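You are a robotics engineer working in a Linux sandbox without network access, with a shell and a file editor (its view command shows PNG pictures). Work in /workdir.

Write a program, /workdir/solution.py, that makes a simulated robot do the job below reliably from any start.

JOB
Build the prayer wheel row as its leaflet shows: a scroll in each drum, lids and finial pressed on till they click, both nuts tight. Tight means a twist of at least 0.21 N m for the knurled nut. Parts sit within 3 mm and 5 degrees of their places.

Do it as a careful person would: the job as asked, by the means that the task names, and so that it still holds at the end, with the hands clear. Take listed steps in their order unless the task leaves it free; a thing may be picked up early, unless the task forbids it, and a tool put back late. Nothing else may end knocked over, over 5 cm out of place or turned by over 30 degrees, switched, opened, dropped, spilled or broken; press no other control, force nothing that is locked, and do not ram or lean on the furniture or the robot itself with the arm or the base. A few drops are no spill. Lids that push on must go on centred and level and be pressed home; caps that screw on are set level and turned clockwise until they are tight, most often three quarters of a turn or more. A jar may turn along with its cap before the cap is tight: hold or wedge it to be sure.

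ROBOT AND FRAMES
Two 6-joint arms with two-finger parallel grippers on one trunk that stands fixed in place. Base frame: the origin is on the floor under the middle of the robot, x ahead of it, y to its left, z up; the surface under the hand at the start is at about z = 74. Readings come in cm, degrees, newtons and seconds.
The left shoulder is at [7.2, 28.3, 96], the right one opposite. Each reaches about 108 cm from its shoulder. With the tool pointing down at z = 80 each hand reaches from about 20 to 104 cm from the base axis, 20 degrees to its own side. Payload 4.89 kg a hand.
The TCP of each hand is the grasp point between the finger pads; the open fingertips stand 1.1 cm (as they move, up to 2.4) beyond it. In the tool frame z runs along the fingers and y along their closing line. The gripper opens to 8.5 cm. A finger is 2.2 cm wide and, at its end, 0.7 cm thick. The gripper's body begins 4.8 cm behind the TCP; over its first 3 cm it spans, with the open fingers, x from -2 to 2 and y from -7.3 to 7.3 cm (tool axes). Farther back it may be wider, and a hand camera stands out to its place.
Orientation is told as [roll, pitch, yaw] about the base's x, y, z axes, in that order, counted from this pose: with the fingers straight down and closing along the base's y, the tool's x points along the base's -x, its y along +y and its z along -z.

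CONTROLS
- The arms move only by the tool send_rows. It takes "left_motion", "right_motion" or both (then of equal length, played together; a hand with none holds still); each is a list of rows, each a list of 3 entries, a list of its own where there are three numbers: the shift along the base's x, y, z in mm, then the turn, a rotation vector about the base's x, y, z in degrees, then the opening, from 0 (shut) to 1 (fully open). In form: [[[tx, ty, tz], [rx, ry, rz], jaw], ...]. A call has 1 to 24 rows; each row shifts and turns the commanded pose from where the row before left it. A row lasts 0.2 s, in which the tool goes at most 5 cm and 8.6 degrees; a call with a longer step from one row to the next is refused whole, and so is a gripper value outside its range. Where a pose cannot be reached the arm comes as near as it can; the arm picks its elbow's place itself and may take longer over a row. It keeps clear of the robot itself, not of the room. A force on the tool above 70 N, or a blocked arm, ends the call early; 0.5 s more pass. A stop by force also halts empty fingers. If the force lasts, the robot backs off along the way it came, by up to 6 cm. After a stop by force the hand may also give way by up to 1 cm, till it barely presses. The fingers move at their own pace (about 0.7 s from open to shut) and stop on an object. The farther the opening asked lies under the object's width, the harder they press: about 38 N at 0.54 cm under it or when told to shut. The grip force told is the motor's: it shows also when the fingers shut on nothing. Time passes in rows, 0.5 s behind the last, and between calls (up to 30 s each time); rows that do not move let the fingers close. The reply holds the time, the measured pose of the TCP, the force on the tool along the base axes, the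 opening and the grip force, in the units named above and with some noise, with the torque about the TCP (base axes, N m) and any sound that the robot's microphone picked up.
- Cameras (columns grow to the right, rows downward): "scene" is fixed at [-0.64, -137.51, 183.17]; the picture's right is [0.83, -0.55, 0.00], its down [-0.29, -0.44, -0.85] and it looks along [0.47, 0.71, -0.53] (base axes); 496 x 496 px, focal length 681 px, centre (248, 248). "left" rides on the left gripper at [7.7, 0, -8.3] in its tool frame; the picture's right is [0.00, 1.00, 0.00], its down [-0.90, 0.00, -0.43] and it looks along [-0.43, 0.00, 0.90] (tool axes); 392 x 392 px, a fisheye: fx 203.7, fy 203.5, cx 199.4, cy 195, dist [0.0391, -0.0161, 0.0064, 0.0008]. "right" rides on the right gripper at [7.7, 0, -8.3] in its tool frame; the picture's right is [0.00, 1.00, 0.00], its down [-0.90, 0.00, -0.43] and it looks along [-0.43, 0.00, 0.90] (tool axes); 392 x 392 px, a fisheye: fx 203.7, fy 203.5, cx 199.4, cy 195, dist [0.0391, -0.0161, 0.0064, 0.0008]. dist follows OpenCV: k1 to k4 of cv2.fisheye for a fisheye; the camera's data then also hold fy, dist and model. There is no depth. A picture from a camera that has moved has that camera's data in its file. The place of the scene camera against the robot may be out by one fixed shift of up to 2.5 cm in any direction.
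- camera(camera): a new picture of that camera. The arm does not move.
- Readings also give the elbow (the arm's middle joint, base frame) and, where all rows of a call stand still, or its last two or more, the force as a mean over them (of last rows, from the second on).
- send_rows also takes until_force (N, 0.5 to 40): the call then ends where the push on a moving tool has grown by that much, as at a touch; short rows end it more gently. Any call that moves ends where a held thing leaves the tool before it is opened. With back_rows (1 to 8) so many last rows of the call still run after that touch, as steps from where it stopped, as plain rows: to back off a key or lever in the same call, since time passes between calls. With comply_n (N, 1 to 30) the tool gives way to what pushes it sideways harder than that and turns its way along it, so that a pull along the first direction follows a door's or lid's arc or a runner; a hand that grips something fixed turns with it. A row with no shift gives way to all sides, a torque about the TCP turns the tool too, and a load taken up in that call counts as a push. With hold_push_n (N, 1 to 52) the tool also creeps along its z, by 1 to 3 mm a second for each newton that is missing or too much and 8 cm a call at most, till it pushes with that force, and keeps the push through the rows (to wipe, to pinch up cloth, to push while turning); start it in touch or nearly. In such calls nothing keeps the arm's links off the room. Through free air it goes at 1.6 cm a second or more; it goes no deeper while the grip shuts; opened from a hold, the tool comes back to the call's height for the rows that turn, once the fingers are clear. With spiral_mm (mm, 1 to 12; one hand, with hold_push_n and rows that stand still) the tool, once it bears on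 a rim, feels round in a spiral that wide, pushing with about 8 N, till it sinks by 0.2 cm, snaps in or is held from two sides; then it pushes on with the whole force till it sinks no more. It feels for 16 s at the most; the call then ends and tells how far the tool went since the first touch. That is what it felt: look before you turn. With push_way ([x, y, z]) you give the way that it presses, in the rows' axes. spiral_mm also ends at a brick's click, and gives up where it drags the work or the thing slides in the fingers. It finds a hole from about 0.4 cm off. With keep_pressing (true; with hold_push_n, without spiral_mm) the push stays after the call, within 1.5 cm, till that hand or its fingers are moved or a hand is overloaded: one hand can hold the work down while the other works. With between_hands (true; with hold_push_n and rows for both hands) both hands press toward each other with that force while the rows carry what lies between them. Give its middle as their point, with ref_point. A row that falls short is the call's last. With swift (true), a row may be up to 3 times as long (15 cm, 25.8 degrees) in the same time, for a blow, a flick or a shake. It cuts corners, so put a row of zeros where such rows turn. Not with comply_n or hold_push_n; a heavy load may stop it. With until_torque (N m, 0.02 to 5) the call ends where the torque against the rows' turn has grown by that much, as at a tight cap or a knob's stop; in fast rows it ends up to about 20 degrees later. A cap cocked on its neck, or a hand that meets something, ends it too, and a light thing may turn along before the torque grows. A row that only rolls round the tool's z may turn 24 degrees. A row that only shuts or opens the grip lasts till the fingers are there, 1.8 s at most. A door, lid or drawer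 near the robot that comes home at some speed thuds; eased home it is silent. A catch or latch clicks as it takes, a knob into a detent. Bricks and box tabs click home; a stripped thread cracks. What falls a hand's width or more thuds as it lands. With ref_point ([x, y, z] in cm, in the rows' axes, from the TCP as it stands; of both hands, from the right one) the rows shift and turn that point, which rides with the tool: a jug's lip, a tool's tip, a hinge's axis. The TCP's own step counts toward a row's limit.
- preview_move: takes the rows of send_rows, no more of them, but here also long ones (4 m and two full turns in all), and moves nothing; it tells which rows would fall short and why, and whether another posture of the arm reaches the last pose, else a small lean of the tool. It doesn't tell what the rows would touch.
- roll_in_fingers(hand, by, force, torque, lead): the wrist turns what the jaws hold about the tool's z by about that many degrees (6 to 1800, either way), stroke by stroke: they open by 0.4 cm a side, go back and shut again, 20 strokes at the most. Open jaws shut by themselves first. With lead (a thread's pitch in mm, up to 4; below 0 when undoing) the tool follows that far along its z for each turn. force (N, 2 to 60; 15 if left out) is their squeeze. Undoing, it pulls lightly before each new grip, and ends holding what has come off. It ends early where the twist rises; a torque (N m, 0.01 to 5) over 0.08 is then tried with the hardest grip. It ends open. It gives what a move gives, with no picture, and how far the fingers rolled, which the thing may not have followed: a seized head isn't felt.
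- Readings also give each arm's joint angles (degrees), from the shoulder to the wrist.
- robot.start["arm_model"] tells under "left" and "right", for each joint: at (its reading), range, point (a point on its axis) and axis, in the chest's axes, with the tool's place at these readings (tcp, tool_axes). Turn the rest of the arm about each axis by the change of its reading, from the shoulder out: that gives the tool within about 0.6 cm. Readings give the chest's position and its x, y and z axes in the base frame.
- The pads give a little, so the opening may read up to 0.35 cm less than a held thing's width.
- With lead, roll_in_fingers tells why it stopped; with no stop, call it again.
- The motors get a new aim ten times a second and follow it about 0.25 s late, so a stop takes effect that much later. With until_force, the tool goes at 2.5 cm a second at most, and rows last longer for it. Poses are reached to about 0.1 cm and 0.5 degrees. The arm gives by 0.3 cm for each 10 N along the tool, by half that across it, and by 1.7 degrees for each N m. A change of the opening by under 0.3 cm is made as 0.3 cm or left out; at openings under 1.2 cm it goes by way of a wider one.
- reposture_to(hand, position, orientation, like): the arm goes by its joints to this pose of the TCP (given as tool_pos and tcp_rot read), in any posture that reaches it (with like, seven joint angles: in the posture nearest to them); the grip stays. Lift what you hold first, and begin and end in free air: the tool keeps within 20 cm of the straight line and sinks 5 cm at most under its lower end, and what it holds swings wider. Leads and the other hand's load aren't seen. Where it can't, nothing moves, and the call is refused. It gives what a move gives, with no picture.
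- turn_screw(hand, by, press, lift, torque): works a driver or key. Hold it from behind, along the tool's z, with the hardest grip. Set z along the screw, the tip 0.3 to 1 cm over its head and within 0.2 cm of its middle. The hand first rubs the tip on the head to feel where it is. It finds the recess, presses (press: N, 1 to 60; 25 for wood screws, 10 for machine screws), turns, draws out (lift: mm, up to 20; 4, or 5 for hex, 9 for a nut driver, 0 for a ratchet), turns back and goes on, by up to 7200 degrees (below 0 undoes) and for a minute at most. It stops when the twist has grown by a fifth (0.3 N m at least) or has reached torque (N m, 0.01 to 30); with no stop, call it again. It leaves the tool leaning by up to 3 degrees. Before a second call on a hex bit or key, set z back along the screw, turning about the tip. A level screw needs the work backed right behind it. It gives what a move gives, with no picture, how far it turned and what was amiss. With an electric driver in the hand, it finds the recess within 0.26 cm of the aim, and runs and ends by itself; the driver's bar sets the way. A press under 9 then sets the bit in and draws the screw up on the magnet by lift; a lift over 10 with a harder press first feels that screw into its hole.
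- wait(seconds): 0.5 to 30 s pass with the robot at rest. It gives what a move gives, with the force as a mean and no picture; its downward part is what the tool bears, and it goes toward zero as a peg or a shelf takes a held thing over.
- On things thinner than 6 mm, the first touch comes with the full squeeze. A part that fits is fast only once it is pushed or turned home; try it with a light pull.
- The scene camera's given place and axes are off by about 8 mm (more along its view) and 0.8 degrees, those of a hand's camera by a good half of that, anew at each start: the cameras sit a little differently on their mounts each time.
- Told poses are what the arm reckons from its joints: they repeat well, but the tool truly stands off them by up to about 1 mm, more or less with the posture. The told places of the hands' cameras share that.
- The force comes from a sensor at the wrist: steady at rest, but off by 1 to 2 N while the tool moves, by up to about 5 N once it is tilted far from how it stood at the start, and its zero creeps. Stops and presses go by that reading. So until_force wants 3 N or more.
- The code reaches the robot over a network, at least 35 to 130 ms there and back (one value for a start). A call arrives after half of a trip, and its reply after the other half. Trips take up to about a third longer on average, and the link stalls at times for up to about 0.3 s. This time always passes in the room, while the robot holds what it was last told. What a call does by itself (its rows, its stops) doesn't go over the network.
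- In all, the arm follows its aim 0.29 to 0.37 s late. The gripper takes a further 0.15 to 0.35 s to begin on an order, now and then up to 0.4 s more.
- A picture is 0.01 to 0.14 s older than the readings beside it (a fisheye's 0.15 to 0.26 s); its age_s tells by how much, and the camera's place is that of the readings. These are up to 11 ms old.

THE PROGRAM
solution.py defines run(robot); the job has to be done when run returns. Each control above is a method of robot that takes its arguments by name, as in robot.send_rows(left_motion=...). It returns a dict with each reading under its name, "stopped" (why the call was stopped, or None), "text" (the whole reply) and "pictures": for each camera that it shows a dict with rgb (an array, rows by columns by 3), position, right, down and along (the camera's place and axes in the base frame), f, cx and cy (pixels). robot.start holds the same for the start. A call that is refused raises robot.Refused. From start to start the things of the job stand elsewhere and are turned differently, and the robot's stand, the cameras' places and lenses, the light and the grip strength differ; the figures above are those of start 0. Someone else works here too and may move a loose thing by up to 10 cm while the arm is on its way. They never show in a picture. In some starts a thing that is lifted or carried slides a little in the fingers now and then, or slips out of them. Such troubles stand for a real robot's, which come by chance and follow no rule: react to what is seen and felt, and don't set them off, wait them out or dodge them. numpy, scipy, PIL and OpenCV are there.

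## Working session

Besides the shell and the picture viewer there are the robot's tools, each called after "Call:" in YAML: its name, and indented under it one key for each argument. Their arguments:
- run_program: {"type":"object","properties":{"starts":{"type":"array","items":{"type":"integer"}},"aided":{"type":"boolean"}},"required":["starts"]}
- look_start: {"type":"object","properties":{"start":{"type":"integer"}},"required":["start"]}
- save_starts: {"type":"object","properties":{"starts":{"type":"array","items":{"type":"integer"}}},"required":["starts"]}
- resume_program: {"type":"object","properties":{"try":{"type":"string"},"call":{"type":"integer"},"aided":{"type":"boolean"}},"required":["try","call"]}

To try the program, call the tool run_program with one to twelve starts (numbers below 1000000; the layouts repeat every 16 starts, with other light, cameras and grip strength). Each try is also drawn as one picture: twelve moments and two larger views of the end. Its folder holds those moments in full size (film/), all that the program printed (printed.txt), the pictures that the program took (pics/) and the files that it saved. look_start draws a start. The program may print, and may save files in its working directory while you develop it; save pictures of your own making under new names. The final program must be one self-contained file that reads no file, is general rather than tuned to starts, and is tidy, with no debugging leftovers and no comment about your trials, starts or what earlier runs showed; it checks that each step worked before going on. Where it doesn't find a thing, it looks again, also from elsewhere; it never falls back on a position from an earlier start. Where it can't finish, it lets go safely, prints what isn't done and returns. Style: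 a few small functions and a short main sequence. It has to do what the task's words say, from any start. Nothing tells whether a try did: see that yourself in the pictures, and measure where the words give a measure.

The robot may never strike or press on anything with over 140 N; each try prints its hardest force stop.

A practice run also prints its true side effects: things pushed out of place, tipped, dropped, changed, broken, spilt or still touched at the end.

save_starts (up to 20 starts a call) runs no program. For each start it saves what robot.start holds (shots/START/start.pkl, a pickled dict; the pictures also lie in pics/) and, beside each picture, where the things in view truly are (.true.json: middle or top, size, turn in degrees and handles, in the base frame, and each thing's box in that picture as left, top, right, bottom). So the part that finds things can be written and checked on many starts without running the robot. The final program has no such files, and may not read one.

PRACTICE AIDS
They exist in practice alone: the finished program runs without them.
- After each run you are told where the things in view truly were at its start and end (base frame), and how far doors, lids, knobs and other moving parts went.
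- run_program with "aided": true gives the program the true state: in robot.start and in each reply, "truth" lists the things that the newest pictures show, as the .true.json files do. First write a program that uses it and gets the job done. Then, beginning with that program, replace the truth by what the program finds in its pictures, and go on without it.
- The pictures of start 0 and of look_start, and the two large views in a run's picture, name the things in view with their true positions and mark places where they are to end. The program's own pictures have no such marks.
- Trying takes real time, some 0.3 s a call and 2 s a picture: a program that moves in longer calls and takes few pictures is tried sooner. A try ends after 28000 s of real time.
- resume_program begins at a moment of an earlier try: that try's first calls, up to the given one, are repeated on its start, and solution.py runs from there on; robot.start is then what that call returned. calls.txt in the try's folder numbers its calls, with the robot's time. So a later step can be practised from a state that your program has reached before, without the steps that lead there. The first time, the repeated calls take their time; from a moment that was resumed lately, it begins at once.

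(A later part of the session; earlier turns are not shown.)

```bash
cd /workdir && cat src/20_view.py src/30_find.py
```

```text
# ---------------------------------------------------------------- pictures

class View:
    """A hand camera's picture, with the mount's error (shift and rotation vector) taken out."""

    def __init__(self, picture, tool, opening, mount):
        self.picture, self.tool, self.opening = picture, tool, opening
        self.rgb = picture["rgb"]
        self.focal = np.array([picture["f"], picture["fy"]])
        self.centre = np.array([picture["cx"], picture["cy"]])
        self.aim(mount)

    def aim(self, mount):
        axes = np.array([self.picture[key] for key in ("right", "down", "along")]).T
        self.eye = self.picture["position"] + axes @ mount[:3]
        self.axes = axes @ Rotation.from_rotvec(mount[3:6]).as_matrix()

    def lens(self, angle):
        return np.polyval([*self.picture["dist"][::-1], 1], np.minimum(angle, 1.4) ** 2)

    def pixel(self, points):
        q = (points - self.eye) @ self.axes
        radius = norm(q[..., :2]) + 1e-9
        angle = np.arctan2(radius, q[..., 2])
        return self.centre + self.focal * q[..., :2] * (angle * self.lens(angle) / radius)[..., None]

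    def ground(self, pixels, height=TABLE):
        q = (pixels - self.centre) / self.focal
        angle = radius = norm(q)[..., None] + 1e-9
        for _ in range(5):
            angle = radius / self.lens(angle)
        ray = np.concatenate([q / radius * np.sin(angle), np.cos(angle)], -1) @ self.axes.T
        return self.eye + ray * (height - self.eye[2]) / np.minimum(ray[..., 2:], -1e-3)

    @cached_property
    def clear(self):
        """A mask of the picture without its dark corners, its border and the gripper."""
        mask = cv2.circle(np.zeros(self.rgb.shape[:2], np.uint8), np.int32(self.centre), 224, 1, -1)
        mask[[0, -1]] = mask[:, [0, -1]] = mask[int(self.centre[1]) + 135:] = 0
        y, z = self.opening / 2, fingertips(self.opening)
        for corners in ([(1.1, y, z), (1.1, y + 0.75, z), (1.1, y, z - 3.8), (1.4, y + 1.6, z - 3.8)],
                        [(1.4, y, z - 3.8), (1.4, y + 2.8, z - 3.8), (2, 0.5, -6), (2, 7.3, -6), (1.4, 11, -4)]):
            for side in (-1, 1):
                points = np.vstack([np.multiply(corners, (x, side, 1)) for x in (-1, 1)])
                cv2.fillConvexPoly(mask, cv2.convexHull(np.int32(self.pixel(apply(self.tool, points)) + 0.5)), 0)
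        return cv2.erode(mask, np.ones((5, 5)))

    def shows(self, pixels):
        u, v = np.moveaxis(np.clip(pixels + 0.5, 0, len(self.clear) - 1).astype(int), -1, 0)
        return self.clear[v, u] > 0

    @cached_property
    def lab(self):
        return cv2.GaussianBlur(cv2.cvtColor(self.rgb.astype(np.float32) / 255, cv2.COLOR_RGB2Lab), (0, 0), 0.7)

    @cached_property
    def colours(self):
        """How far each pixel is of each colour, judged against the table's wood."""
        level = np.log(self.rgb.astype(np.float32) + 8)
        tints = level @ np.array([(1, -1, 0), (0, 1, -1), (1 / 3, 1 / 3, 1 / 3)], np.float32).T
        near = tints[10:228:3, 30:360:3].reshape(-1, 3)
        near = near[near[:, 0] + near[:, 1] > 0.3]
        counts, (reds, yellows) = np.histogramdd(near[:, :2], 60, [(-0.2, 1)] * 2)
        row, column = np.unravel_index(cv2.GaussianBlur(counts, (0, 0), 1).argmax(), counts.shape)
        wood = np.median(near[norm(near[:, :2] - (reds[row] + 0.01, yellows[column] + 0.01)) < 0.06], 0)
        red, yellow, light = np.moveaxis(tints - wood, -1, 0)
        _, patches, stats, _ = cv2.connectedComponentsWithStats(np.uint8(light > 0.3))
        glint = (patches > 0) & (stats[patches, cv2.CC_STAT_AREA] < 2000) & (red < -0.05)
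        grades = dict(
            wood=(0.09 - np.hypot(red, yellow)) / 0.04,
            red=(red - 0.2 * yellow - 0.18) / 0.12,
            gold=np.max([np.minimum(yellow - 0.2, yellow - 1.3 * red - 0.1) / 0.2,
                         np.minimum(-red - 0.1, yellow - 0.8 * red - 0.02) / 0.1, glint - 0.5], 0),
            dark=np.min([-light - 1.5 * yellow - 0.38, 0.1 - light, 0.35 - red], 0) / 0.12,
            white=np.min([-red - 0.1, -yellow - 0.15, light + 0.3], 0) / 0.1)
        return {name: cv2.morphologyEx(np.float32(np.clip(grade + 0.5, 0, 1)), cv2.MORPH_CLOSE, np.ones((3, 3)))
                for name, grade in grades.items()}


def sample(image, pixels, method=cv2.INTER_LINEAR):
    pixels = pixels.astype(np.float32)
    return cv2.remap(image, pixels[..., 0], pixels[..., 1], method)


def level_grid(low, high, cell, height=TABLE):
    x, y = np.meshgrid(np.arange(low[0], high[0], cell), np.arange(low[1], high[1], cell))
    return np.stack([x, y, np.full_like(x, height)], -1)


def grain(view, grid):
    """The table's wood grain, laid flat on the grid; zero where something else shows."""
    light = sample(view.rgb, view.pixel(grid), cv2.INTER_CUBIC).astype(np.float32).sum(2)
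    level = np.log(light + 10)
    fine = cv2.GaussianBlur(level, (0, 0), 1.2) - cv2.GaussianBlur(level, (0, 0), 5)
    other = (np.abs(fine) > 0.08) | (light < 0.5 * np.median(light[light > 30])) | (light > 740)
    return fine * (cv2.dilate(other.astype(np.uint8), np.ones((9, 9))) == 0)


def match_grain(first, second, reach, half=24):
    """Yields (row, column, shift) for patches of one grain picture that are found in the other."""
    places = range(half + reach, len(first) - half - reach, 32)
    for row, column in itertools.product(places, places):
        patch = first[row - half:row + half + 1, column - half:column + half + 1]
        wide = half + reach
        around = second[row - wide:row + wide + 1, column - wide:column + wide + 1]
        if (patch == 0).mean() > 0.05 or (around == 0).mean() > 0.2:
            continue
        likeness = cv2.matchTemplate(around, patch, cv2.TM_CCOEFF_NORMED)
        _, best, _, (u, v) = cv2.minMaxLoc(likeness)
        if best > 0.6 and 0 < min(u, v) and max(u, v) < 2 * reach:
            tops = [(a - c) / (2 * (a - 2 * b + c) - 1e-9)
                    for a, b, c in (likeness[v, u - 1:u + 2], likeness[v - 1:v + 2, u])]
            yield row, column, np.array([u - reach + tops[0], v - reach + tops[1], 0])


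def find_mount(views, middle):
    """The camera mount's error, such that the wood grain agrees between the views."""
    mount, cell = np.zeros(6), 0.1
    grid = level_grid(middle[:2] - 22, middle[:2] + 22, cell)
    for reach in (28, 8, 4):
        grains, pairs = [grain(view, grid) for view in views], []
        for i, j in itertools.combinations(range(len(views)), 2):
            found = [(grid[r, c], grid[r, c] + cell * shift)
                     for r, c, shift in match_grain(grains[i], grains[j], reach)]
            if found:
                here, there = np.swapaxes(found, 0, 1)
                pairs.append((views[i], views[i].pixel(here), views[j], views[j].pixel(there)))

        def misfit(trial):
            for view in views:
                view.aim(trial)
            gaps = [(a.ground(p) - b.ground(q))[:, :2].ravel() for a, p, b, q in pairs]
            return np.concatenate(gaps + [trial * (0.03, 0.03, 0.03, 2, 2, 2)])

        mount = least_squares(misfit, mount, loss="soft_l1", f_scale=0.004 * reach).x
        gaps = np.abs(misfit(mount))
    return mount, np.count_nonzero(gaps < 0.05) > max(200, 0.6 * len(gaps))




# ---------------------------------------------------------------- finding things

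ON_TABLE = np.eye(6)[[0, 1, 5]]


def twisted(pose, twist):
    """The pose shifted by the first half of the twist and turned about its origin by the second."""
    return pose_at(pose[:3, 3] + twist[:3], Rotation.from_rotvec(twist[3:]).as_matrix() @ pose[:3, :3])


def facing(views, point, most=8):
    """The views that show a point, nearest first."""
    shown = [view for view in views if view.shows(view.pixel(point))]
    return sorted(shown, key=lambda view: norm(view.eye - point))[:most]


class Edges:
    """A thing's edge points in one view: pixels, normals, and how the pixels follow each freedom."""

    def __init__(self, thing, view, others, freedoms):
        points, tangents = thing.edges(view.eye)
        shown = view.shows(view.pixel(points))
        for other in others:
            shown &= ~other.hides(points, view.eye)
        points, tangents = points[shown], tangents[shown]
        self.view, self.pixels = view, view.pixel(points)
        self.normals = unit(view.pixel(points + 0.02 * tangents) - self.pixels)[:, ::-1] * (1, -1)
        ways = [f[:3] + np.cross(f[3:], points - thing.point) for f in freedoms]
        self.follow = np.stack([view.pixel(points + 1e-3 * way) - self.pixels for way in ways], 1) / 1e-3

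    def contrast(self, shifts):
        """The change of colour across each point, for several shifts of it."""
        places, half = self.pixels[:, None] + shifts, self.normals[:, None] / 2
        change = sample(self.view.lab, places + half, cv2.INTER_CUBIC) - sample(self.view.lab, places - half, cv2.INTER_CUBIC)
        return np.sqrt(np.einsum("ijk,ijk->ij", change, change))


def edges_in(views, thing, others, freedoms):
    return [edges for edges in (Edges(thing, view, others, freedoms) for view in views) if len(edges.pixels)]


def search(thing, views, spans, others=(), freedoms=ON_TABLE):
    """The thing at the best of a grid of twists within the spans."""
    count = 41 if np.count_nonzero(spans) == 1 else 11
    tries = np.array(list(itertools.product(*(np.linspace(-span, span, count if span else 1) for span in spans))))
    scores = -1e-3 * norm(tries)
    for edges in edges_in(views, thing, others, freedoms):
        contrast = edges.contrast(tries @ edges.follow)
        scores += np.sum(contrast / (contrast + 8), 0)
    return Thing(thing.kind, twisted(thing.pose, tries[scores.argmax()] @ freedoms))


def fit(thing, views, others=(), freedoms=ON_TABLE, reaches=(2, 1.5, 1.2), doubt=0.45):
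    """The thing, moved so that its edges lie on those in the views, and the share of them that do."""
    for reach in reaches:
        rows, offsets = [np.zeros((0, len(freedoms) + 2))], np.linspace(-reach, reach, 25)
        for edges in edges_in(views, thing, others, freedoms):
            contrast = edges.contrast(edges.normals[:, None] * offsets[:, None])
            gap, peak = offsets[contrast.argmax(1)], contrast.max(1)
            slope = np.sum(edges.follow * edges.normals[:, None], 2)
            rows.append(np.column_stack([slope, gap, (abs(gap) < reach) * peak / (peak + 4)]))
        rows, change = np.vstack(rows), np.zeros(len(freedoms))
        slopes, gaps, weights = rows[:, :-2], rows[:, -2], rows[:, -1]
        for _ in range(6):
            trust = weights / (1 + ((slopes @ change - gaps) / (0.4 * reach)) ** 2)
            stiffness = slopes.T * trust @ slopes + np.eye(len(change)) / doubt ** 2
            change = np.linalg.solve(stiffness, slopes.T * trust @ gaps)
        thing = Thing(thing.kind, twisted(thing.pose, change @ freedoms))
    return thing, trust.sum() / (len(trust) + 5)


def likeness(thing, views, others):
    """How much more of the thing's colour lies within its outline than just outside, up to 1."""
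    inner, outer = [[0]], [[0]]
    for view in views:
        mask = np.zeros(view.rgb.shape[:2], np.uint8)
        for rims in itertools.pairwise(thing.kind.solids[0].rims):
            pixels = view.pixel(apply(thing.pose, np.vstack(rims)[:, :3]))
            cv2.fillConvexPoly(mask, cv2.convexHull(np.round(16 * pixels).astype(np.int32)), 1, shift=4)
        rows, columns = np.nonzero(cv2.dilate(mask, np.ones((5, 5))))
        shown = view.shows(np.column_stack([columns, rows]))
        if not any(other.hides(thing.middle[None], view.eye)[0] for other in others):
            colour, within = view.colours[thing.kind.colour][rows, columns], mask[rows, columns] > 0
            inner.append(colour[shown & within])
            outer.append(colour[shown & ~within])
    return np.concatenate(inner).mean() - np.concatenate(outer).mean()


def settle(thing, views, others=()):
    """A roughly placed thing on the table, fitted to the views."""
    if thing.kind.round:
        lying = abs(thing.pose[2, 2]) < 0.9
        return fit(search(thing, views, (0.4, 0.4, 0.25 * lying), others), views, others)
    freedoms = np.array([[*thing.pose[:3, 0], 0, 0, 0], [*thing.pose[:3, 1], 0, 0, 0], ON_TABLE[2]])
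    across = 0.35 * thing.kind.size[1]
    for spans in ((0, across, 0.05), (4, 0, 0), (0.6, 0.4 * across, 0.04), (0.3, 0.25, 0.015)):
        thing = search(thing, views, spans, others, freedoms)
    return fit(thing, views, others)


class Survey:
    """What some views show over a stretch of the table."""

    CELL = 0.25

    def __init__(self, views, low, high):
        self.views, self.grid, self.maps = views, level_grid(low, high, self.CELL), {}

    def map(self, colour, height):
        """For each place at a height, the share of the views that show a colour there."""
        if height not in self.maps:
            points, total, sums = self.grid + Z * height, 1e-7, 0
            for view in self.views:
                pixels = view.pixel(points)
                weight = view.shows(pixels) * (20 / norm(points - view.eye)) ** 3
                sums += sample(np.dstack(list(view.colours.values())), pixels) * weight[..., None]
                total += weight
            self.maps[height] = dict(zip(view.colours, np.float32(np.moveaxis(sums, -1, 0) / total)))
        return self.maps[height][colour]

    @cached_property
    def outline(self):
        """The corners of the table."""
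        wood = cv2.morphologyEx(np.uint8(self.map("wood", 0) > 0.5), cv2.MORPH_OPEN, np.ones((9, 9)))
        contours, _ = cv2.findContours(wood, cv2.RETR_EXTERNAL, cv2.CHAIN_APPROX_SIMPLE)
        if not contours:
            raise Trouble("the table does not show")
        columns, rows = cv2.convexHull(max(contours, key=cv2.contourArea))[:, 0].T
        return np.float32(self.grid[rows, columns, :2])

    def on_table(self, point, margin=0):
        return cv2.pointPolygonTest(self.outline, (float(point[0]), float(point[1])), True) > margin

    def guesses(self, kind, rest):
        """Things of a kind, in one way of resting, where the maps look like their sections; best first."""
        body = apply(rest, np.vstack(kind.solids[0].rims)[:, :3])
        reach = np.ceil(norm(body[:, :2]).max()) + 1
        patch = level_grid((-reach, -reach), (reach + 0.01, reach + 0.01), self.CELL, 0)
        heights = [h for h in (0.8, 2.2, 4.5, 8) if body[:, 2].min() < h < body[:, 2].max()][::2 - kind.round]
        yaws = np.arange(0, 180, 4) if not kind.round else [0] if abs(rest[2, 2]) > 0.99 else np.arange(0, 360, 20)
        poses, scores = [pose_at(0 * Z, spin(Z, yaw)) @ rest for yaw in yaws], []
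        for pose in poses:
            score = 0
            for height in heights:
                inside, wider = (Thing(kind, pose).contains(patch + Z * height, margin) for margin in (0, 0.7))
                kernel = inside / inside.sum() - 0.7 * (wider & ~inside) / (wider & ~inside).sum()
                score += cv2.filter2D(self.map(kind.colour, height), -1, kernel, borderType=cv2.BORDER_CONSTANT)
            scores.append(score / len(heights))
        best, which = np.max(scores, 0), np.argmax(scores, 0)
        rows, columns = np.nonzero((best == cv2.dilate(best, np.ones((13, 13)))) & (best > 0.25))
        order = np.argsort(-best[rows, columns])
        return [Thing(kind, shifted(poses[which[r, c]], self.grid[r, c])) for r, c in zip(rows[order], columns[order])]

    def find(self, kind, rest, known, count, hints=()):
        """Up to so many things of a kind, apart from the known things."""
        guesses = [thing for thing in self.guesses(kind, rest)
                   if self.on_table(thing.point, min(kind.size[1], 4)) and not thing.meets(known)]
        rated = []
        for guess in [*hints, *guesses[:count + 12]]:
            views = facing(self.views, guess.middle)
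            if likeness(guess, views, known) > 0.6 * kind.likeness:
                thing, share = settle(guess, views, known)
                as_nut = settle(Thing(NUT, thing.pose), views, known)[1] if kind is COLLAR and not hints else 0
                if share > max(0.15, as_nut + 0.05) and likeness(thing, views, known) > kind.likeness:
                    rated.append((share + likeness(thing, views, known), thing))
        found = []
        for _, thing in sorted(rated, key=lambda pair: -pair[0]):
            if not thing.meets(known + found):
                found.append(thing)
        return found[:count]
```

```bash
cd /workdir && cat src/50_arm.py src/60_plan.py
```

```text
# ---------------------------------------------------------------- arms

class Arm:
    """One arm: its kinematics (elbow up, wrist unflipped), its moves and its camera."""

    UPPER, FORE, OFFSET, WRIST, TOOL = 42.5, 39.2, 13.3, 10.0, 24.2

    def __init__(self, robot, name):
        self.robot, self.name, self.reply = robot, name, robot.start
        self.side = 1 if name == "left" else -1
        self.shoulder = np.add(robot.start["chest position"], robot.start["arm_model"][name]["point"][0])
        self.home = pose_at(self.shoulder + (28, 22 * self.side, 16), DOWN)
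        self.mount, self.jaw, self.load, self.heard = np.zeros(6), 1.0, None, ""

    def reading(self, key):
        return self.reply[f"{self.name}_{key}"]

    @property
    def pose(self):
        turn = Rotation.from_euler("xyz", self.reading("tcp_rot"), degrees=True).as_matrix()
        return pose_at(self.reading("tool_pos"), turn @ DOWN)

    def wrist(self, point, axis):
        """The wrist's centre, the axis of the last joint but one, and the elbow's axis."""
        centre = point - self.TOOL * axis
        out = (centre - self.shoulder)[:2]
        angle = np.arctan2(out[1], out[0]) + self.side * np.arcsin(min(1, self.OFFSET / norm(out)))
        across = np.array([-np.sin(angle), np.cos(angle), 0])
        return centre, unit(np.cross(axis, across)), across

    def roll(self, pose):
        """The last joint's angle."""
        _, ahead, _ = self.wrist(pose[:3, 3], pose[:3, 2])
        return np.degrees(np.arctan2(pose[:3, 1] @ ahead, -pose[:3, 0] @ ahead))

    def forearm_end(self, pose):
        centre, ahead, across = self.wrist(pose[:3, 3], pose[:3, 2])
        return centre - self.WRIST * ahead + self.side * self.OFFSET * across

    def spare(self, pose):
        """How much reach is left at a pose."""
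        return self.UPPER + self.FORE - norm(self.forearm_end(pose) - self.shoulder)

    def reaches(self, pose, spare=0.6, roll=165):
        _, _, across = self.wrist(pose[:3, 3], pose[:3, 2])
        return spare < self.spare(pose) < 52 and abs(self.roll(pose)) < roll and abs(across @ pose[:3, 2]) < 0.88

    def raised(self, pose, height, spare=0.6):
        """The pose at another height, drawn in towards the shoulder as far as the reach asks."""
        pose = shifted(pose, Z * (height - pose[2, 3]))
        while self.spare(pose) < spare:
            pose = shifted(pose, 0.2 * unit((self.shoulder - pose[:3, 3]) * (1, 1, 0)))
        return pose

    def balls(self, pose, opening):
        """Centres and radii of balls that stand for the hand, the wrist and the forearm."""
        centre, ahead, _ = self.wrist(pose[:3, 3], pose[:3, 2])
        knee, end, hand = centre - self.WRIST * ahead, self.forearm_end(pose), hand_balls(opening)
        line = unit(self.shoulder - end)
        span = min(norm(self.shoulder - end), self.UPPER + self.FORE)
        cosine = (self.FORE ** 2 + span ** 2 - self.UPPER ** 2) / (2 * self.FORE * span)
        elbow = end + self.FORE * (cosine * line + np.sqrt(max(0, 1 - cosine ** 2)) * unit(Z - line[2] * line))
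        links = np.vstack([np.linspace(centre, knee, 3), np.linspace(knee, end, 3), np.linspace(end, elbow, 8)])
        return np.vstack([apply(pose, hand[:, :3]), links]), np.r_[hand[:, 3], [5.5] * 7, [4.5] * 7]

    def take(self, reply):
        self.reply = reply
        self.heard += str(reply.get("heard", ""))
        return reply["stopped"]

    def play(self, steps, **options):
        """Sends (shift, turn) steps; returns why the arm stopped early, or None."""
        rows = [[[10 * float(v) for v in shift], [float(v) for v in turn], self.jaw] for shift, turn in steps]
        for first in range(0, len(rows), 24):
            reply = self.robot.send_rows(**{f"{self.name}_motion": rows[first:first + 24]}, **options)
            if self.take(reply):
                return reply["stopped"]
        return None

    def rest(self, rows, **options):
        return self.play([STILL] * rows, **options)

    @property
    def opening(self):
        return self.reading("opening")

    def grip(self, jaw):
        self.jaw = jaw
        self.rest(3)

    def lower(self, depth, force):
        """Goes straight down till a touch; returns whether there was one."""
        count = int(depth / 0.25) + 1
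        return bool(self.play([(-Z * depth / count, 0 * Z)] * count + [STILL], until_force=force))

    def rise(self, height):
        self.move(self.raised(self.pose, self.pose[2, 3] + height, 0.2), pace=2.5)

    def between(self, start, end, share):
        """A pose on the straight way between two, with the last joint turning within its range."""
        point, axis = ((1 - share) * start[:3, [3, 2]] + share * end[:3, [3, 2]]).T
        axis = unit(axis)
        _, ahead, _ = self.wrist(point, axis)
        x = spin(axis, (1 - share) * self.roll(start) + share * self.roll(end)) @ -ahead
        return self.raised(pose_at(point, np.column_stack([x, np.cross(axis, x), axis])), point[2], 0.1)

    def way(self, poses, pace):
        """A way through some poses, in steps that fit into rows."""
        way = [poses[0]]
        for start, end in itertools.pairwise(poses):
            for count in itertools.count(int(norm(end[:3, 3] - start[:3, 3]) / pace) + 1, 2):
                part = [self.between(start, end, share) for share in np.linspace(0, 1, count + 1)]
                steps = norm(np.array([difference(a, b) for a, b in itertools.pairwise(part)]))
                if np.all(steps < (4.9, 8.3)):
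                    break
            way += part[1:]
        return way

    def move(self, *poses, pace=3.5):
        """Goes through the poses in free air and comes to rest at the last."""
        for _ in range(3):
            way, poses = self.way([self.pose, *poses], pace), poses[-1:]
            if self.play([difference(a, b) for a, b in itertools.pairwise(way)] + [STILL] * 2):
                break
            if norm(self.pose[:3, 3] - way[-1][:3, 3]) < 0.6:
                return
        raise Trouble(f"the {self.name} arm was stopped on its way")

    def look(self):
        picture = self.robot.camera(camera=self.name)["pictures"][self.name]
        return View(picture, self.pose, self.opening, self.mount)

    def look_from(self, point, turn):
        self.move(self.raised(pose_at(point, turn), point[2]))
        return self.look()

    def calibrate(self, middle):
        """Finds the camera's true place on the hand from views of the table around a point."""
        views = []
        for turns in (((110, 0, 0), (55, 0, 22), (0, 22, 0), (0, -22, 0), (-55, 0, 22), (-110, 0, 0)),
                      ((-70, 20, 0), (-20, 0, -22), (20, 0, 22), (70, 20, 0))):
            views += [self.look_from(middle + Z * 21, tool_turn(*turn)) for turn in turns]
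            for view in views:
                view.aim(np.zeros(6))
            self.mount, agrees = find_mount(views, middle)
            if agrees:
                return views
        raise Trouble(f"the {self.name} camera could not be calibrated")




# ---------------------------------------------------------------- planning

GAPE = 1.3  # how much wider than a part the fingers open
LOOK = 7.0  # how far over a part the hand stops to look


class Room:
    """The room that is left to one arm between the things and the other arm."""

    def __init__(self, arm, things, other_arm):
        self.arm = arm
        self.tree = cKDTree(np.vstack([0 * Z] + [apply(thing.pose, thing.kind.skin) for thing in things]))
        self.others = other_arm.balls(other_arm.home, 8.5)

    def clearance(self, pose, opening, load=None):
        """The smallest gap at a pose, as a multiple of the gap that is needed."""
        centres, radii = self.arm.balls(pose, opening)
        gaps = np.minimum(self.tree.query(centres, distance_upper_bound=12)[0],
                          np.where(radii > 0.5, centres[:, 2] - TABLE, 99))
        gaps = np.minimum(gaps, (cdist(centres, self.others[0]) - self.others[1] - 3).min(1))
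        least = np.min((gaps - radii) / (0.25 + 0.15 * radii))
        if load is not None:
            least = min(least, self.tree.query(apply(pose @ load.pose, load.kind.hull[::3]))[0].min() / 0.6)
        return least

    def best(self, poses, opening, rise):
        """The cost and the pose of the best of some poses to come down to from so far above."""
        best = np.inf, None
        for pose in poses:
            if self.arm.reaches(pose) and self.arm.reaches(shifted(pose, Z * rise)):
                least = 4
                for height in np.linspace(0, 1, 5) ** 1.5 * rise:
                    least = min(least, self.clearance(shifted(pose, Z * height), opening))
                    if least < 1:
                        break
                cost = 2 / least + abs(self.arm.roll(pose)) / 900 + 0.4 / self.arm.spare(pose)
                if least >= 1 and cost < best[0]:
                    best = cost, pose
        return best

    def route(self, goal, opening, load=None):
        """Poses that lead over the things to a goal."""
        arm, start = self.arm, self.arm.pose
        hang = 2.5 if load is None else max(2.5, -apply(start @ load.pose, load.kind.hull)[:, 2].min() + start[2, 3])
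        routes = []
        for extra, back in itertools.product((0, 5, 12), (0, 12, 25)):
            height = max(start[2, 3], goal[2, 3], TABLE + 17 + hang + extra)
            up, over = arm.raised(start, height), arm.raised(goal, height)
            via = [shifted(pose, -X * back) for pose in (up, over) if back and pose[0, 3] - back > 40]
            way = arm.way([up, *via, over], 3.5)
            least = min(self.clearance(pose, opening, load) if arm.reaches(pose, 0, 170) else 0 for pose in way)
            routes.append((least, [up, *via, over, goal]))
            if least > 3:
                break
        least, poses = max(routes, key=lambda route: route[0])
        if least < 0.7:
            raise Trouble("there is no free way for the arm")
        return poses


def grip_on(step, pitch, bite=None):
    """The tool's pose in a part's frame, closing along its y, with the pads' lower corner near its axis."""
    turn, side = tool_turn(0, pitch), np.clip(-pitch / 15, -1, 1) * 0.55
    height = (step.bite if bite is None else bite) + (1.1 - abs(side)) * abs(np.sin(np.radians(pitch)))
    return pose_at(Z * height - turn @ (side, 0, fingertips(step.width)), turn)


def level(tool):
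    """Whether the fingers' closing line is level."""
    return abs(tool[2, 1]) < 0.05


def turned_round(kind, pose, grip):
    """The tool's poses for all the ways in which a part can be turned without it showing."""
    return [pose @ pose_at(0 * Z, spin(Z, yaw)) @ grip for yaw in range(0, 360, 10 if kind.round else 180)]


def grasps(step, thing, pitch, skew=None):
    """The poses in which the tool can take a thing from the table, or a lying finial askew."""
    if skew is not None:
        ground = thing.pose @ np.linalg.inv(thing.kind.rest)
        return [ground @ pose_at(X * 1.1, spin(Z, skew)) @ grip_on(step, pitch, 0.15)]
    poses = [pose for pose in turned_round(step.kind, thing.pose, grip_on(step, pitch)) if level(pose)]
    if not step.kind.round:
        pads = Z * (fingertips(step.width) - 0.5)
        poses += [pose @ pose_at(pads, spin(X, roll)) @ pose_at(-pads) for pose in poses for roll in (-10, 10)]
    tips = np.array([(x, y * step.width / 2, fingertips(step.width)) for x in (-1.1, 1.1) for y in (-1, 1)])
    return [shifted(pose, Z * max(0, TABLE + 0.15 - apply(pose, tips)[:, 2].min()))
            for pose in poses if pose[2, 2] < -0.55]


@dataclass
class Plan:
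    arm: Arm
    thing: Thing
    opening: float
    pick: np.ndarray
    put: np.ndarray
    place: float = None  # none if the thing is only set down elsewhere


class Planner:
    """Chooses arm, part, grasp and place for a step."""

    def __init__(self, bench, step):
        self.bench, self.step = bench, step
        self.room, self.pick, self.put = cache(bench.room), cache(self.pick), cache(self.put)

    def pick(self, arm, thing, pitch, skew=None):
        poses, room = grasps(self.step, thing, pitch, skew), self.room(arm, thing)
        cost, pose = room.best(filter(level, poses), self.gape(skew), LOOK)
        if pose is None:
            cost, pose = room.best(itertools.filterfalse(level, poses), self.gape(skew), LOOK)
            cost += 1
        return cost, pose

    def put(self, arm, place, pitch):
        step = self.step
        poses = turned_round(step.kind, self.bench.at(place, step.stop + 0.2), grip_on(step, pitch))
        return self.room(arm).best(poses, self.gape(), step.tip - step.stop + 2)

    def gape(self, skew=None):
        return self.step.width + GAPE + 2 * abs(np.sin(np.radians(skew or 0)))

    def direct(self, things, places):
        """The best plan that takes one of the things straight to one of the places."""
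        best, leans = (np.inf, None), self.step.leans
        for lean, sign, arm, thing, place in itertools.product(leans, (1, -1), self.bench.arms, things, places):
            cost, pitch = leans.index(lean) / 2, sign * lean
            if cost + 1.1 < best[0] and self.pick(arm, thing, pitch)[0] < best[0]:
                (here, pick), (there, put) = self.pick(arm, thing, pitch), self.put(arm, place, pitch)
                if cost + here + there < best[0]:
                    best = cost + here + there, Plan(arm, thing, self.gape(), pick, put, place)
        return best[1]

    def fetch(self, things, places):
        """A plan that sets one of the things down where it can be taken straight to one of the places."""
        kind, pitches = self.step.kind, sorted(range(-56, 57, 8), key=abs)
        skews = sorted(range(0, 360, 15), key=lambda skew: round(self.gape(skew), 2)) if kind is FINIAL else [None]
        for skew, pitch, thing, arm in itertools.product(skews, pitches, things, self.bench.arms):
            pick = self.pick(arm, thing, pitch, skew)[1]
            for moved in itertools.islice(self.bench.free_spots(kind, thing), 0 if pick is None else 24):
                poses = filter(level, grasps(self.step, moved, pitch, skew))
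                _, put = self.room(arm, thing).best(poses, self.gape(skew), LOOK)
                if put is not None and self.direct([moved], places):
                    return Plan(arm, thing, self.gape(skew), pick, put)
        raise Trouble(f"no {kind.name} can be reached")
```

```bash
cd /workdir && cat src/70_bench.py src/80_job.py; cat dev/trace.py; cat build.sh
```

```text
# ---------------------------------------------------------------- the table and what is on it

LOOKOUTS = (((12, 14, 0), (12, 44, 0), (34, 44, 140), (34, 14, 130)),
            ((0, 32, 60), (22, 56, 100), (30, 30, 40), (22, 0, 90)))


class Bench:
    """The two arms and what they know of the things on the table."""

    def __init__(self, robot):
        self.arms = [Arm(robot, "left"), Arm(robot, "right")]
        self.middle = np.mean([arm.pose[:3, 3] for arm in self.arms], 0) * (1, 1, 0) + Z * TABLE
        self.base, self.table, self.fixed, self.loose = None, None, [], []
        self.wanted = {kind: kind.count for kind in KIT}

    @property
    def things(self):
        return [self.base] * bool(self.base) + self.fixed + self.loose

    def parts(self, kind):
        return [thing for thing in self.loose if thing.kind is kind]

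    def missing(self, kind):
        return self.wanted[kind] - len(self.parts(kind))

    def at(self, place, height):
        return self.base.pose @ pose_at((place, 0, height))

    def room(self, arm, apart=None):
        other, = (other for other in self.arms if other is not arm)
        return Room(arm, [thing for thing in self.things if thing is not apart], other)

    def park(self, arm):
        if norm(arm.pose[:3, 3] - arm.home[:3, 3]) > 2:
            arm.move(*self.room(arm).route(arm.home, arm.opening))

    def travel(self, arm, goal):
        """Takes a hand over the things to a goal, with the other hand out of the way."""
        for other in self.arms:
            if other is not arm:
                self.park(other)
        arm.move(*self.room(arm).route(goal, arm.opening, arm.load))

    def look_round(self, lookouts):
        views = []
        for arm in self.arms:
            arm.jaw = 1.0
            for x, y, yaw in lookouts:
                pose = arm.raised(pose_at(self.middle + (x, y * arm.side, 0), tool_turn(-yaw * arm.side)), TABLE + 28)
                if arm.reaches(pose, 0):
                    self.travel(arm, pose)
                    views.append(arm.look())
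        return views

    def take_stock(self, views=()):
        """Finds the parts that are missing, and at first the base and the leaflet."""
        for lookouts in LOOKOUTS:
            views = [*views, *self.look_round(lookouts)]
            survey = Survey(views, self.middle[:2] - (25, 80), self.middle[:2] + (72, 80))
            if self.base is None:
                self.find_base(survey)
            for kind in filter(self.missing, KIT):
                self.loose += survey.find(kind, kind.rest, self.things, self.missing(kind))
            if self.base and not any(map(self.missing, KIT)):
                return
        if self.base is None:
            raise Trouble("the base or its leaflet is not to be seen")

    def find_base(self, survey):
        bases = survey.find(BASE, BASE.rest, [], 1)
        leaflets = survey.find(LEAFLET, LEAFLET.rest, bases, 1)
        if bases and leaflets:
            self.base, self.table = bases[0], survey
            self.fixed = leaflets + [Thing(CLEAT, self.base.pose @ pose_at((x, y, 0)))
                                     for x in (-14.35, 14.35) for y in (-3.9, 3.9)]

    def free_spots(self, kind, apart):
        """Yields things of a kind resting on free places, the handiest for both arms first."""
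        tree = self.room(self.arms[0], apart).tree
        spots = level_grid((40, -50), (self.base.point[0] - 8, 50), 3).reshape(-1, 3)
        gaps = tree.query(spots + Z)[0]
        yaws = (180, 150, 210) if kind is FINIAL else (0,) if kind.round else (90, 0)
        for i in np.argsort(norm(spots - (60, 0, TABLE)) / 6 - np.minimum(gaps, 10)):
            for yaw in yaws:
                thing = Thing(kind, pose_at(spots[i], spin(Z, yaw)) @ kind.rest)
                free = tree.query(apply(thing.pose, kind.hull))[0].min() > 2.5
                if free and self.table.on_table(spots[i], kind.size[0] + 4):
                    yield thing


# ---------------------------------------------------------------- handling a part

def held_as(tool, thing):
    """The thing in the tool's frame, as the pads centre and align it."""
    pose = np.linalg.inv(tool) @ thing.pose
    return Thing(thing.kind, pose_at(pose[:3, 3] * (1, 0, 1), spin(Y, heading(pose[[2, 0], 2]))))


def carried(arm):
    return Thing(arm.load.kind, arm.pose @ arm.load.pose)


def foot_height(arm):
    return carried(arm).point[2] - TABLE


def holds(arm, step, slack=0.35):
    return -0.35 < arm.opening - step.width < slack


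def check_grip(arm, step, slack=0.35):
    if not holds(arm, step, slack):
        raise Trouble(f"the {step.kind.name} is not in the fingers")


def let_go(arm, rise):
    arm.grip(min(1.0, (arm.opening + GAPE) / 8.5))
    arm.load = None
    arm.rise(rise)


def look_at(bench, arm, thing):
    """Finds a loose thing anew from close by, also if it has been moved."""
    bench.loose = [other for other in bench.loose if other is not thing]
    survey = Survey([arm.look()], thing.point[:2] - 28, thing.point[:2] + 28)
    found = survey.find(thing.kind, thing.kind.rest, bench.things, 1, [thing])
    if not found:
        raise Trouble(f"the {thing.kind.name} is not where it was")
    bench.loose += found
    return found[0]


def pick_up(bench, step, plan):
    """Looks at the part from close by, grips it and lifts it; returns False if it has been moved."""
    arm = plan.arm
    arm.jaw = plan.opening / 8.5
    bench.travel(arm, shifted(plan.pick, Z * LOOK))
    thing = look_at(bench, arm, plan.thing)
    pick = thing.pose @ np.linalg.inv(plan.thing.pose) @ plan.pick
    if np.any(norm(np.array(difference(plan.pick, pick))) > (1, 10)):
        return False
    arm.move(shifted(pick, Z * (LOOK - 1)))
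    arm.lower(arm.pose[2, 3] - pick[2, 3], 6)
    if arm.pose[2, 3] < pick[2, 3] + 0.3:
        arm.grip(step.jaw)
    if arm.jaw != step.jaw or not holds(arm, step, 2):
        arm.grip(plan.opening / 8.5)
        arm.rise(LOOK)
        look_at(bench, arm, thing)
        return False
    bench.loose.remove(thing)
    arm.load = held_as(arm.pose, thing)
    thing, _ = fit(carried(arm), [arm.look()], bench.things, ON_TABLE[:2], doubt=0.05)
    arm.load = Thing(step.kind, np.linalg.inv(arm.pose) @ thing.pose)
    arm.rise(LOOK)
    return True


def set_down(bench, step, arm, pose):
    """Sets the held part down on the table, with the tool at about the given pose."""
    bench.travel(arm, shifted(pose, Z * LOOK))
    check_grip(arm, step, 2)
    arm.lower(LOOK + 0.5, 4)
    thing = carried(arm)
    let_go(arm, LOOK)
    yaw = heading(thing.pose[:, 2 if step.kind is FINIAL else 0])
    look_at(bench, arm, Thing(step.kind, pose_at((*thing.point[:2], TABLE), spin(Z, yaw)) @ step.kind.rest))


def thread(bench, step, plan):
    """Brings the held part over its rod, pegs or pin and takes it down there."""
    arm = plan.arm
    yaw = round(heading(plan.put[:, 1]) - heading(bench.base.pose[:, 1]), -1)

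    def tool_at(height):
        return bench.at(plan.place, height) @ pose_at(0 * Z, spin(Z, yaw)) @ np.linalg.inv(arm.load.pose)

    bench.travel(arm, tool_at(step.tip + 1.5))
    check_grip(arm, step)
    views = [arm.look()]
    thing, _ = fit(search(carried(arm), views, (0.6, 0.6, 0)), views, [], ON_TABLE[:2], doubt=0.05)
    shift = thing.point - carried(arm).point
    if norm(shift) > 0.25:
        raise Trouble(f"the {step.kind.name} has slid in the fingers")
    arm.load = Thing(step.kind, np.linalg.inv(arm.pose) @ shifted(thing.pose, -shift / 2))
    others = [carried(arm)] + bench.loose
    bench.base, share = fit(search(bench.base, views, (0.4, 0.4, 0.02), others), views, others)
    arm.move(tool_at(step.tip + 0.9))
    arm.move(tool_at(step.tip + 0.5))
    depth = step.stop - 0.4 * (step.stop < step.seat + 0.61)
    for _ in range(3):
        arm.lower(foot_height(arm) - depth, 5)
        if foot_height(arm) < step.stop + 0.25:
            return check_grip(arm, step)
        arm.rest(4, hold_push_n=8, spiral_mm=4, push_way=[0, 0, -1])
    raise Trouble(f"the {step.kind.name} does not go on")


def press_home(bench, step, arm, place):
    """Grips a part that sits on its place from above and presses it till it clicks."""
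    poses = turned_round(step.kind, bench.at(place, step.seat + 0.3), grip_on(step, 0, step.press))
    for arm in sorted(bench.arms, key=lambda other: other is not arm):
        _, pose = bench.room(arm).best(poses, step.width + GAPE, LOOK)
        if pose is not None:
            break
    arm.jaw = (step.width + GAPE) / 8.5
    bench.travel(arm, shifted(pose, Z * LOOK))
    arm.move(shifted(pose, Z * 4))
    arm.lower(arm.pose[2, 3] - pose[2, 3], 6)
    arm.grip(step.jaw)
    check_grip(arm, step)
    for force in (20, 35, 50):
        arm.rest(8, hold_push_n=force)
        if "snap" in arm.heard or "click" in arm.heard:
            break
    let_go(arm, LOOK)
    if not arm.heard:
        print(f"no click from the {step.kind.name}")
    return arm


def screw_on(arm, step):
    for _ in range(6):
        stopped = arm.take(arm.robot.roll_in_fingers(hand=arm.name, by=720, force=20, torque=0.3, lead=1.0))
        if stopped:
            break


def check_seat(bench, step, arm, place):
    views, thing = [arm.look()], Thing(step.kind, bench.at(place, step.seat))
    fit(search(thing, views, (0.8,), [bench.base], np.eye(6)[2:3]), views, [bench.base], np.eye(6)[2:3])


def put_on(bench, step, plan):
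    arm = plan.arm
    for other in bench.arms:
        other.heard = ""
    thread(bench, step, plan)
    if step.kind is NUT:
        screw_on(arm, step)
    let_go(arm, step.tip + 2 - foot_height(arm))
    if step.press:
        arm = press_home(bench, step, arm, plan.place)
    check_seat(bench, step, arm, plan.place)
    bench.base = Thing(bench.base.kind.joined(step.kind, plan.place, step.seat), bench.base.pose)
    bench.wanted[step.kind] -= 1


def carry_out(bench, step, places):
    """Does one step of the leaflet."""
    mishaps = 0
    while places:
        planner, things = Planner(bench, step), bench.parts(step.kind)
        plan = planner.direct(things, places) or planner.fetch(things, places)
        try:
            if not pick_up(bench, step, plan):
                mishaps += 1
            elif plan.place is None:
                set_down(bench, step, plan.arm, plan.put)
            else:
                put_on(bench, step, plan)
                places.remove(plan.place)
        except Trouble as trouble:
            print(f"{trouble}; trying again")
            mishaps += 1
            arm = plan.arm
            if arm.load and holds(arm, step):
                arm.rise(max(1, step.tip + 2 - foot_height(arm)))
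                set_down(bench, step, arm, plan.pick)
            else:
                arm.load = None
                bench.take_stock()
        if mishaps > 5:
            raise Trouble("too many mishaps")


def lay_out_finial(bench):
    """Moves the finial now if the finished row would be in the way of taking it."""
    later, step = copy.copy(bench), STEPS[-1]
    later.loose = bench.parts(FINIAL)
    for earlier in STEPS[:-1]:
        for place in earlier.places:
            later.base = Thing(later.base.kind.joined(earlier.kind, place, earlier.seat), later.base.pose)
    if not Planner(later, step).direct(later.loose, step.places):
        plan = Planner(bench, step).fetch(later.loose, step.places)
        if pick_up(bench, step, plan):
            set_down(bench, step, plan.arm, plan.put)


def run(robot):
    bench = Bench(robot)
    views = []
    for arm in bench.arms:
        bench.travel(arm, arm.raised(arm.pose, TABLE + 28))
        views += arm.calibrate(bench.middle + (10, 22 * arm.side, 0))
    bench.take_stock(views)
    lay_out_finial(bench)
    for step in STEPS:
        carry_out(bench, step, list(step.places))
    for arm in bench.arms:
        bench.park(arm)


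import pickle as _pk, traceback as _tb, sys as _sys, time as _time
_run = run
_ev = []
_L = None
def _note(s, end=' '): _ev.append(s + end)
def _r(v, n=2): return '(' + ','.join(f'{x:.{n}f}'.replace('0.', '.', 1) if abs(x) < 1 else f'{x:.{n}f}' for x in np.atleast_1d(v)) + ')'
_fit = fit
_fits = []
def fit(thing, views, others=(), *a, **k):
    new, sh = _fit(thing, views, others, *a, **k); who = _sys._getframe(1).f_code.co_name
    if who != 'settle':
        F = _sys._getframe(1).f_locals; thing = _B.base if thing.kind.name == 'base' else carried(F['arm']) if who == 'thread' else F['thing'] if who == 'check_seat' else thing; d, rv = difference(thing.pose, new.pose); d = d @ views[0].tool[:3, :3] if who in ('thread', 'pick_up') and thing.kind.name != 'base' else d
        d = d[2:] if who == 'check_seat' else d[:2]
        _note(f"{'b' if thing.kind.name == 'base' else who[0]}{_r(d)}" + (f'{norm(rv):.1f}d' if norm(rv) > .05 else '') + f's{sh*100:.0f}' + (f'l{100*likeness(new, views, []):.0f}' if who == 'check_seat' else ''))
        _fits.append((len(_L.log), who, thing.kind.name, thing.pose, new.pose))
    return new, sh
def _wrap(name, before=None, after=None, cls=None):
    f = getattr(cls, name) if cls else globals()[name]
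    def g(*a, **k):
        if before: before(*a, **k)
        r = f(*a, **k)
        if after: after(r, *a, **k)
        return r
    if cls: setattr(cls, name, g)
    else: globals()[name] = g
_wrap('pick_up', lambda b, s, p: _note(f"\n#{len(_L.log)} {s.kind.name} {p.arm.name[0]} lean{180-tilt(p.pick):.0f} {_r(p.thing.point[:2],0)}->{p.place}"))
_wrap('look_at', None, lambda r, b, a, t: _note('look' + _r((r.point - t.point)[:2])))
_wrap('lower', None, lambda r, a, *x, **k: a.load and _note(f"{'T' if r else 'v'}{foot_height(a):.2f}"), Arm)
_wrap('grip', None, lambda r, a, j: a.reading('grip_force') > 10 and _note(f'g{a.opening:.2f}'), Arm)
_wrap('take_stock', lambda b, *x: globals().update(_B=b), lambda r, b, *x: _note(f'stock {len(b.loose)}/{sum(b.wanted.values())} base {_r(b.base.point[:2])} {heading(b.base.pose[:,0]):.1f}'), Bench)
_print = print
def print(*a): _note('!! ' + ' '.join(map(str, a)) + ' !!')
class _Log:
    def __init__(s, r): s._r = r; s.start = r.start; s.Refused = r.Refused; s.log = [('start', {}, r.start)]
    def __getattr__(s, n):
        f = getattr(s._r, n)
        def g(**k):
            try: rep = f(**k)
            except s.Refused as e:
                s.log.append((n, k, str(e))); raise
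            s.log.append((n, k, rep))
            h = k.get('hand') or ('left' if 'left_motion' in k else 'right')
            if 'spiral_mm' in k: _note('SPIRAL' + _r(rep.get(f'the {h} tool went since the first touch', [9])))
            elif 'hold_push_n' in k: _note(f"push{k['hold_push_n']}@{rep[h+'_tool_pos'][2]:.2f}")
            if n == 'roll_in_fingers': _note(f"roll{rep['fingers rolled']:.0f}@{rep[h+'_tool_pos'][2]:.2f}" + (f"[{rep['stopped'][-22:]}]" if rep['stopped'] else ''))
            if rep.get('heard'): _note(f"<{rep['heard']}>")
            for key in rep:
                if 'out of reach' in key: _note('<REACH ' + str(rep[key])[:90] + '>')
            if n == 'send_rows' and rep['stopped'] and 'as much as was asked' not in rep['stopped'] and 'it sank' not in rep['stopped']: _note('<' + rep['stopped'][:90] + '>')
            return rep
        return g
def run(robot):
    global _L
    _L = _Log(robot); t0 = _time.process_time()
    try: _run(_L)
    except Exception: _note('\n' + _tb.format_exc()[-900:]); _print('CRASH', _tb.format_exc()[-200:])
    finally:
        _note(f"\nend t={[r for _, _, r in _L.log if isinstance(r, dict) and 'time' in r][-1]['time']} calls={len(_L.log)} cpu={_time.process_time()-t0:.0f}")
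        _pk.dump(dict(log=_L.log, fits=_fits, mounts={a.name: a.mount for a in _B.arms}), open('log.pkl', 'wb')); open('trace.txt', 'w').write(''.join(_ev) + '\n')
        _print(sum(e.startswith('!!') for e in _ev), 'notes', _ev[-1].strip())
#!/bin/sh
cd /workdir; cat src/*.py | python -c "
import sys,re; print(re.sub(r'\n{4,}','\n\n\n',sys.stdin.read()).rstrip())" > solution.py
[ "$1" = dev ] && cat dev/trace.py >> solution.py
python -c "import ast;ast.parse(open('/workdir/solution.py').read())"; wc -l solution.py
```

```bash
cd /workdir/dev && cat v.py show.py rep.py; ls ../runs; ls ../runs/018_start0 | head -20; for s in 0 6 7 9 ; do grep -n "left the tool" ../runs/018_start$s/trace.txt | cut -c1-260; done; grep -l "left the tool" ../runs/*/trace.txt
```

```text
from rep import *
exec(source())
def getlog(run): return pickle.load(open(f'/workdir/runs/{run}/log.pkl','rb'))
def grid(ims,c,f='/tmp/a.png'):
    ims=ims+[0*ims[0]]*(-len(ims)%c); Image.fromarray(np.vstack([np.hstack(ims[k:k+c]) for k in range(0,len(ims),c)])).save(f)
def overlay(v,t,half,n=300,others=(),col=(0,255,255),C=None):
    C=t.middle if C is None else C
    d=unit(C-v.eye); r=unit(np.cross(d,v.axes[:,1]))*-1; dn=np.cross(d,r)
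    a=np.linspace(-half,half,n); g=C+a[None,:,None]*r+a[:,None,None]*dn
    im=sample(v.rgb,v.pixel(g),cv2.INTER_CUBIC).copy()
    if col is None: return im
    P=t.edges(v.eye)[0]; P=P[v.shows(v.pixel(P))]
    for o in others: P=P[~o.hides(P,v.eye)]
    q=P-v.eye; q=q*(norm(C-v.eye)/(q@d))[:,None]
    for u,w in zip(q@r,q@dn): cv2.circle(im,(int(round((u+half)/2/half*(n-1))),int(round((w+half)/2/half*(n-1)))),0 if n<350 else 1,col,-1)
    return im
def mounts(run):
    import os
    f=f'/workdir/runs/{run}/mounts.pkl'; L=getlog(run)
    if 'mounts' in L: return L['mounts']
    if not os.path.exists(f):
        M={}
        for h in ('left','right'):
            V=[v for i,v in rawviews(L,{h:np.zeros(6)}) ][:6]; M[h]=find_mount(V,np.mean([v.tool[:3,3] for v in V],0))[0]
        pickle.dump(M,open(f,'wb'))
    return pickle.load(open(f,'rb'))
def rawviews(L,M):
    last=None
    for i,(n,k,r) in enumerate(L['log']):
        if n=='camera':
            h=k['camera']
            if h in M: yield i,View(r['pictures'][h],pose_at(last[h+'_tool_pos'],Rotation.from_euler('xyz',last[h+'_tcp_rot'],degrees=True).as_matrix()@DOWN),last[h+'_opening'],M[h])
        elif isinstance(r,dict): last=r
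def allviews(run): return dict(rawviews(getlog(run),mounts(run)))
K={k.name:k for k in KIT+(BASE,LEAFLET)}
import pickle,sys,numpy as np
L=pickle.load(open(f'/workdir/runs/{sys.argv[1]}/log.pkl','rb'))['log']
for i in range(int(sys.argv[2]),int(sys.argv[3])):
    n,k,r=L[i]
    if n=='camera': print(i,'camera',k['camera']); continue
    h=k.get('hand') or ('left' if 'left_motion' in k else 'right'); rows=k.get(h+'_motion',[])
    print(i,h[0],len(rows),np.round(np.sum([x[0] for x in rows],0)/10,2),round(rows[-1][2],2) if rows else '',{a:b for a,b in k.items() if 'motion' not in a},'->',r['time'],r[h+'_tool_pos'],r[h+'_tcp_rot'],'F',r.get(h+'_mean force',r[h+'_ft_force']),r[h+'_opening'],r.get('heard',''),(r['stopped'] or '')[-60:])
import sys,glob,pickle,time; sys.path.insert(0,'/workdir/dev')
from PIL import Image
def source(run=None):
    if run: return open(f'/workdir/runs/{run}/solution.py').read()
    return ''.join(open(f).read() for f in sorted(glob.glob('/workdir/src/*.py')))
class End(BaseException): pass
class Replay:
    class Refused(Exception): pass
    def __init__(s,run,stop=10**9):
        s.log=pickle.load(open(f'/workdir/runs/{run}/log.pkl','rb'))['log']; s.start=s.log[0][2]; s.i=0; s.stop=stop
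    def __getattr__(s,n):
        def g(**k):
            s.i+=1
            if s.i>=min(len(s.log),s.stop) or s.log[s.i][0]!=n: raise End(s.i)
            if isinstance(s.log[s.i][2],str): raise s.Refused(s.log[s.i][2])
            return s.log[s.i][2]
        return g
002_start1
003_start3
004_start3
005_start3
006_start3
007_start3
008_start3
009_start3
010_start3
011_start0
011_start1
012_start0
012_start1
013_start10
013_start11
013_start12
013_start13
013_start2
013_start3
013_start4
013_start5
013_start6
013_start7
013_start8
013_start9
014_start14
014_start15
015_start0
016_start0
017_start0
018_start0
018_start1
018_start10
018_start11
018_start15
018_start2
018_start3
018_start4
018_start5
018_start6
018_start7
018_start9
calls.txt
film
film.png
log.pkl
pics
printed.txt
solution.py
trace.txt
14:#308 lid l lean24 (102,22)->0 look(-.01,.04) g1.72 p(-.07,.07)s33 <stopped in row 5 (left hand): the held thing left the tool; the commanded pose is now the > !! the left arm was stopped on its way; trying again !! stock 8/8 base (82.95,-2.00) 90.0 
11:#215 lid l lean8 (78,39)->7.0 look(-.00,.01) g1.89 p(-.03,.05)s36 <stopped in row 4 (left hand): the held thing left the tool; the commanded pose is now the > !! the left arm was stopped on its way; trying again !! stock 9/10 base (82.95,-11.83) 89.9 
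5:#103 collar r lean0 (64,-11)->-7.0 look(.01,.05) g2.81 p(.04,.08)s34 <stopped in row 5 (right hand): the held thing left the tool; the commanded pose is now the> !! the right arm was stopped on its way; trying again !! stock 17/17 base (83.06,2.94) 90.2 
17:#342 lid l lean32 (109,30)->-7.0 look(-.01,-.00) g1.73 p(-.05,-.01)s23 <thud> <stopped in row 6 (left hand): the held thing left the tool; the commanded pose is now the > !! the left arm was stopped on its way; trying again !! stock 7/8 base (83.15,3.22) 89
9:#179 scroll l lean8 (75,38)->7.0 look(-.05,-.00) g3.60 p(-.02,.09)s38 <thud> <stopped in row 4 (left hand): the held thing left the tool; the commanded pose is now the > !! the left arm was stopped on its way; trying again !! stock 13/13 base (82.99,-11.87) 
../runs/018_start0/trace.txt
../runs/018_start6/trace.txt
../runs/018_start7/trace.txt
../runs/018_start9/trace.txt
```

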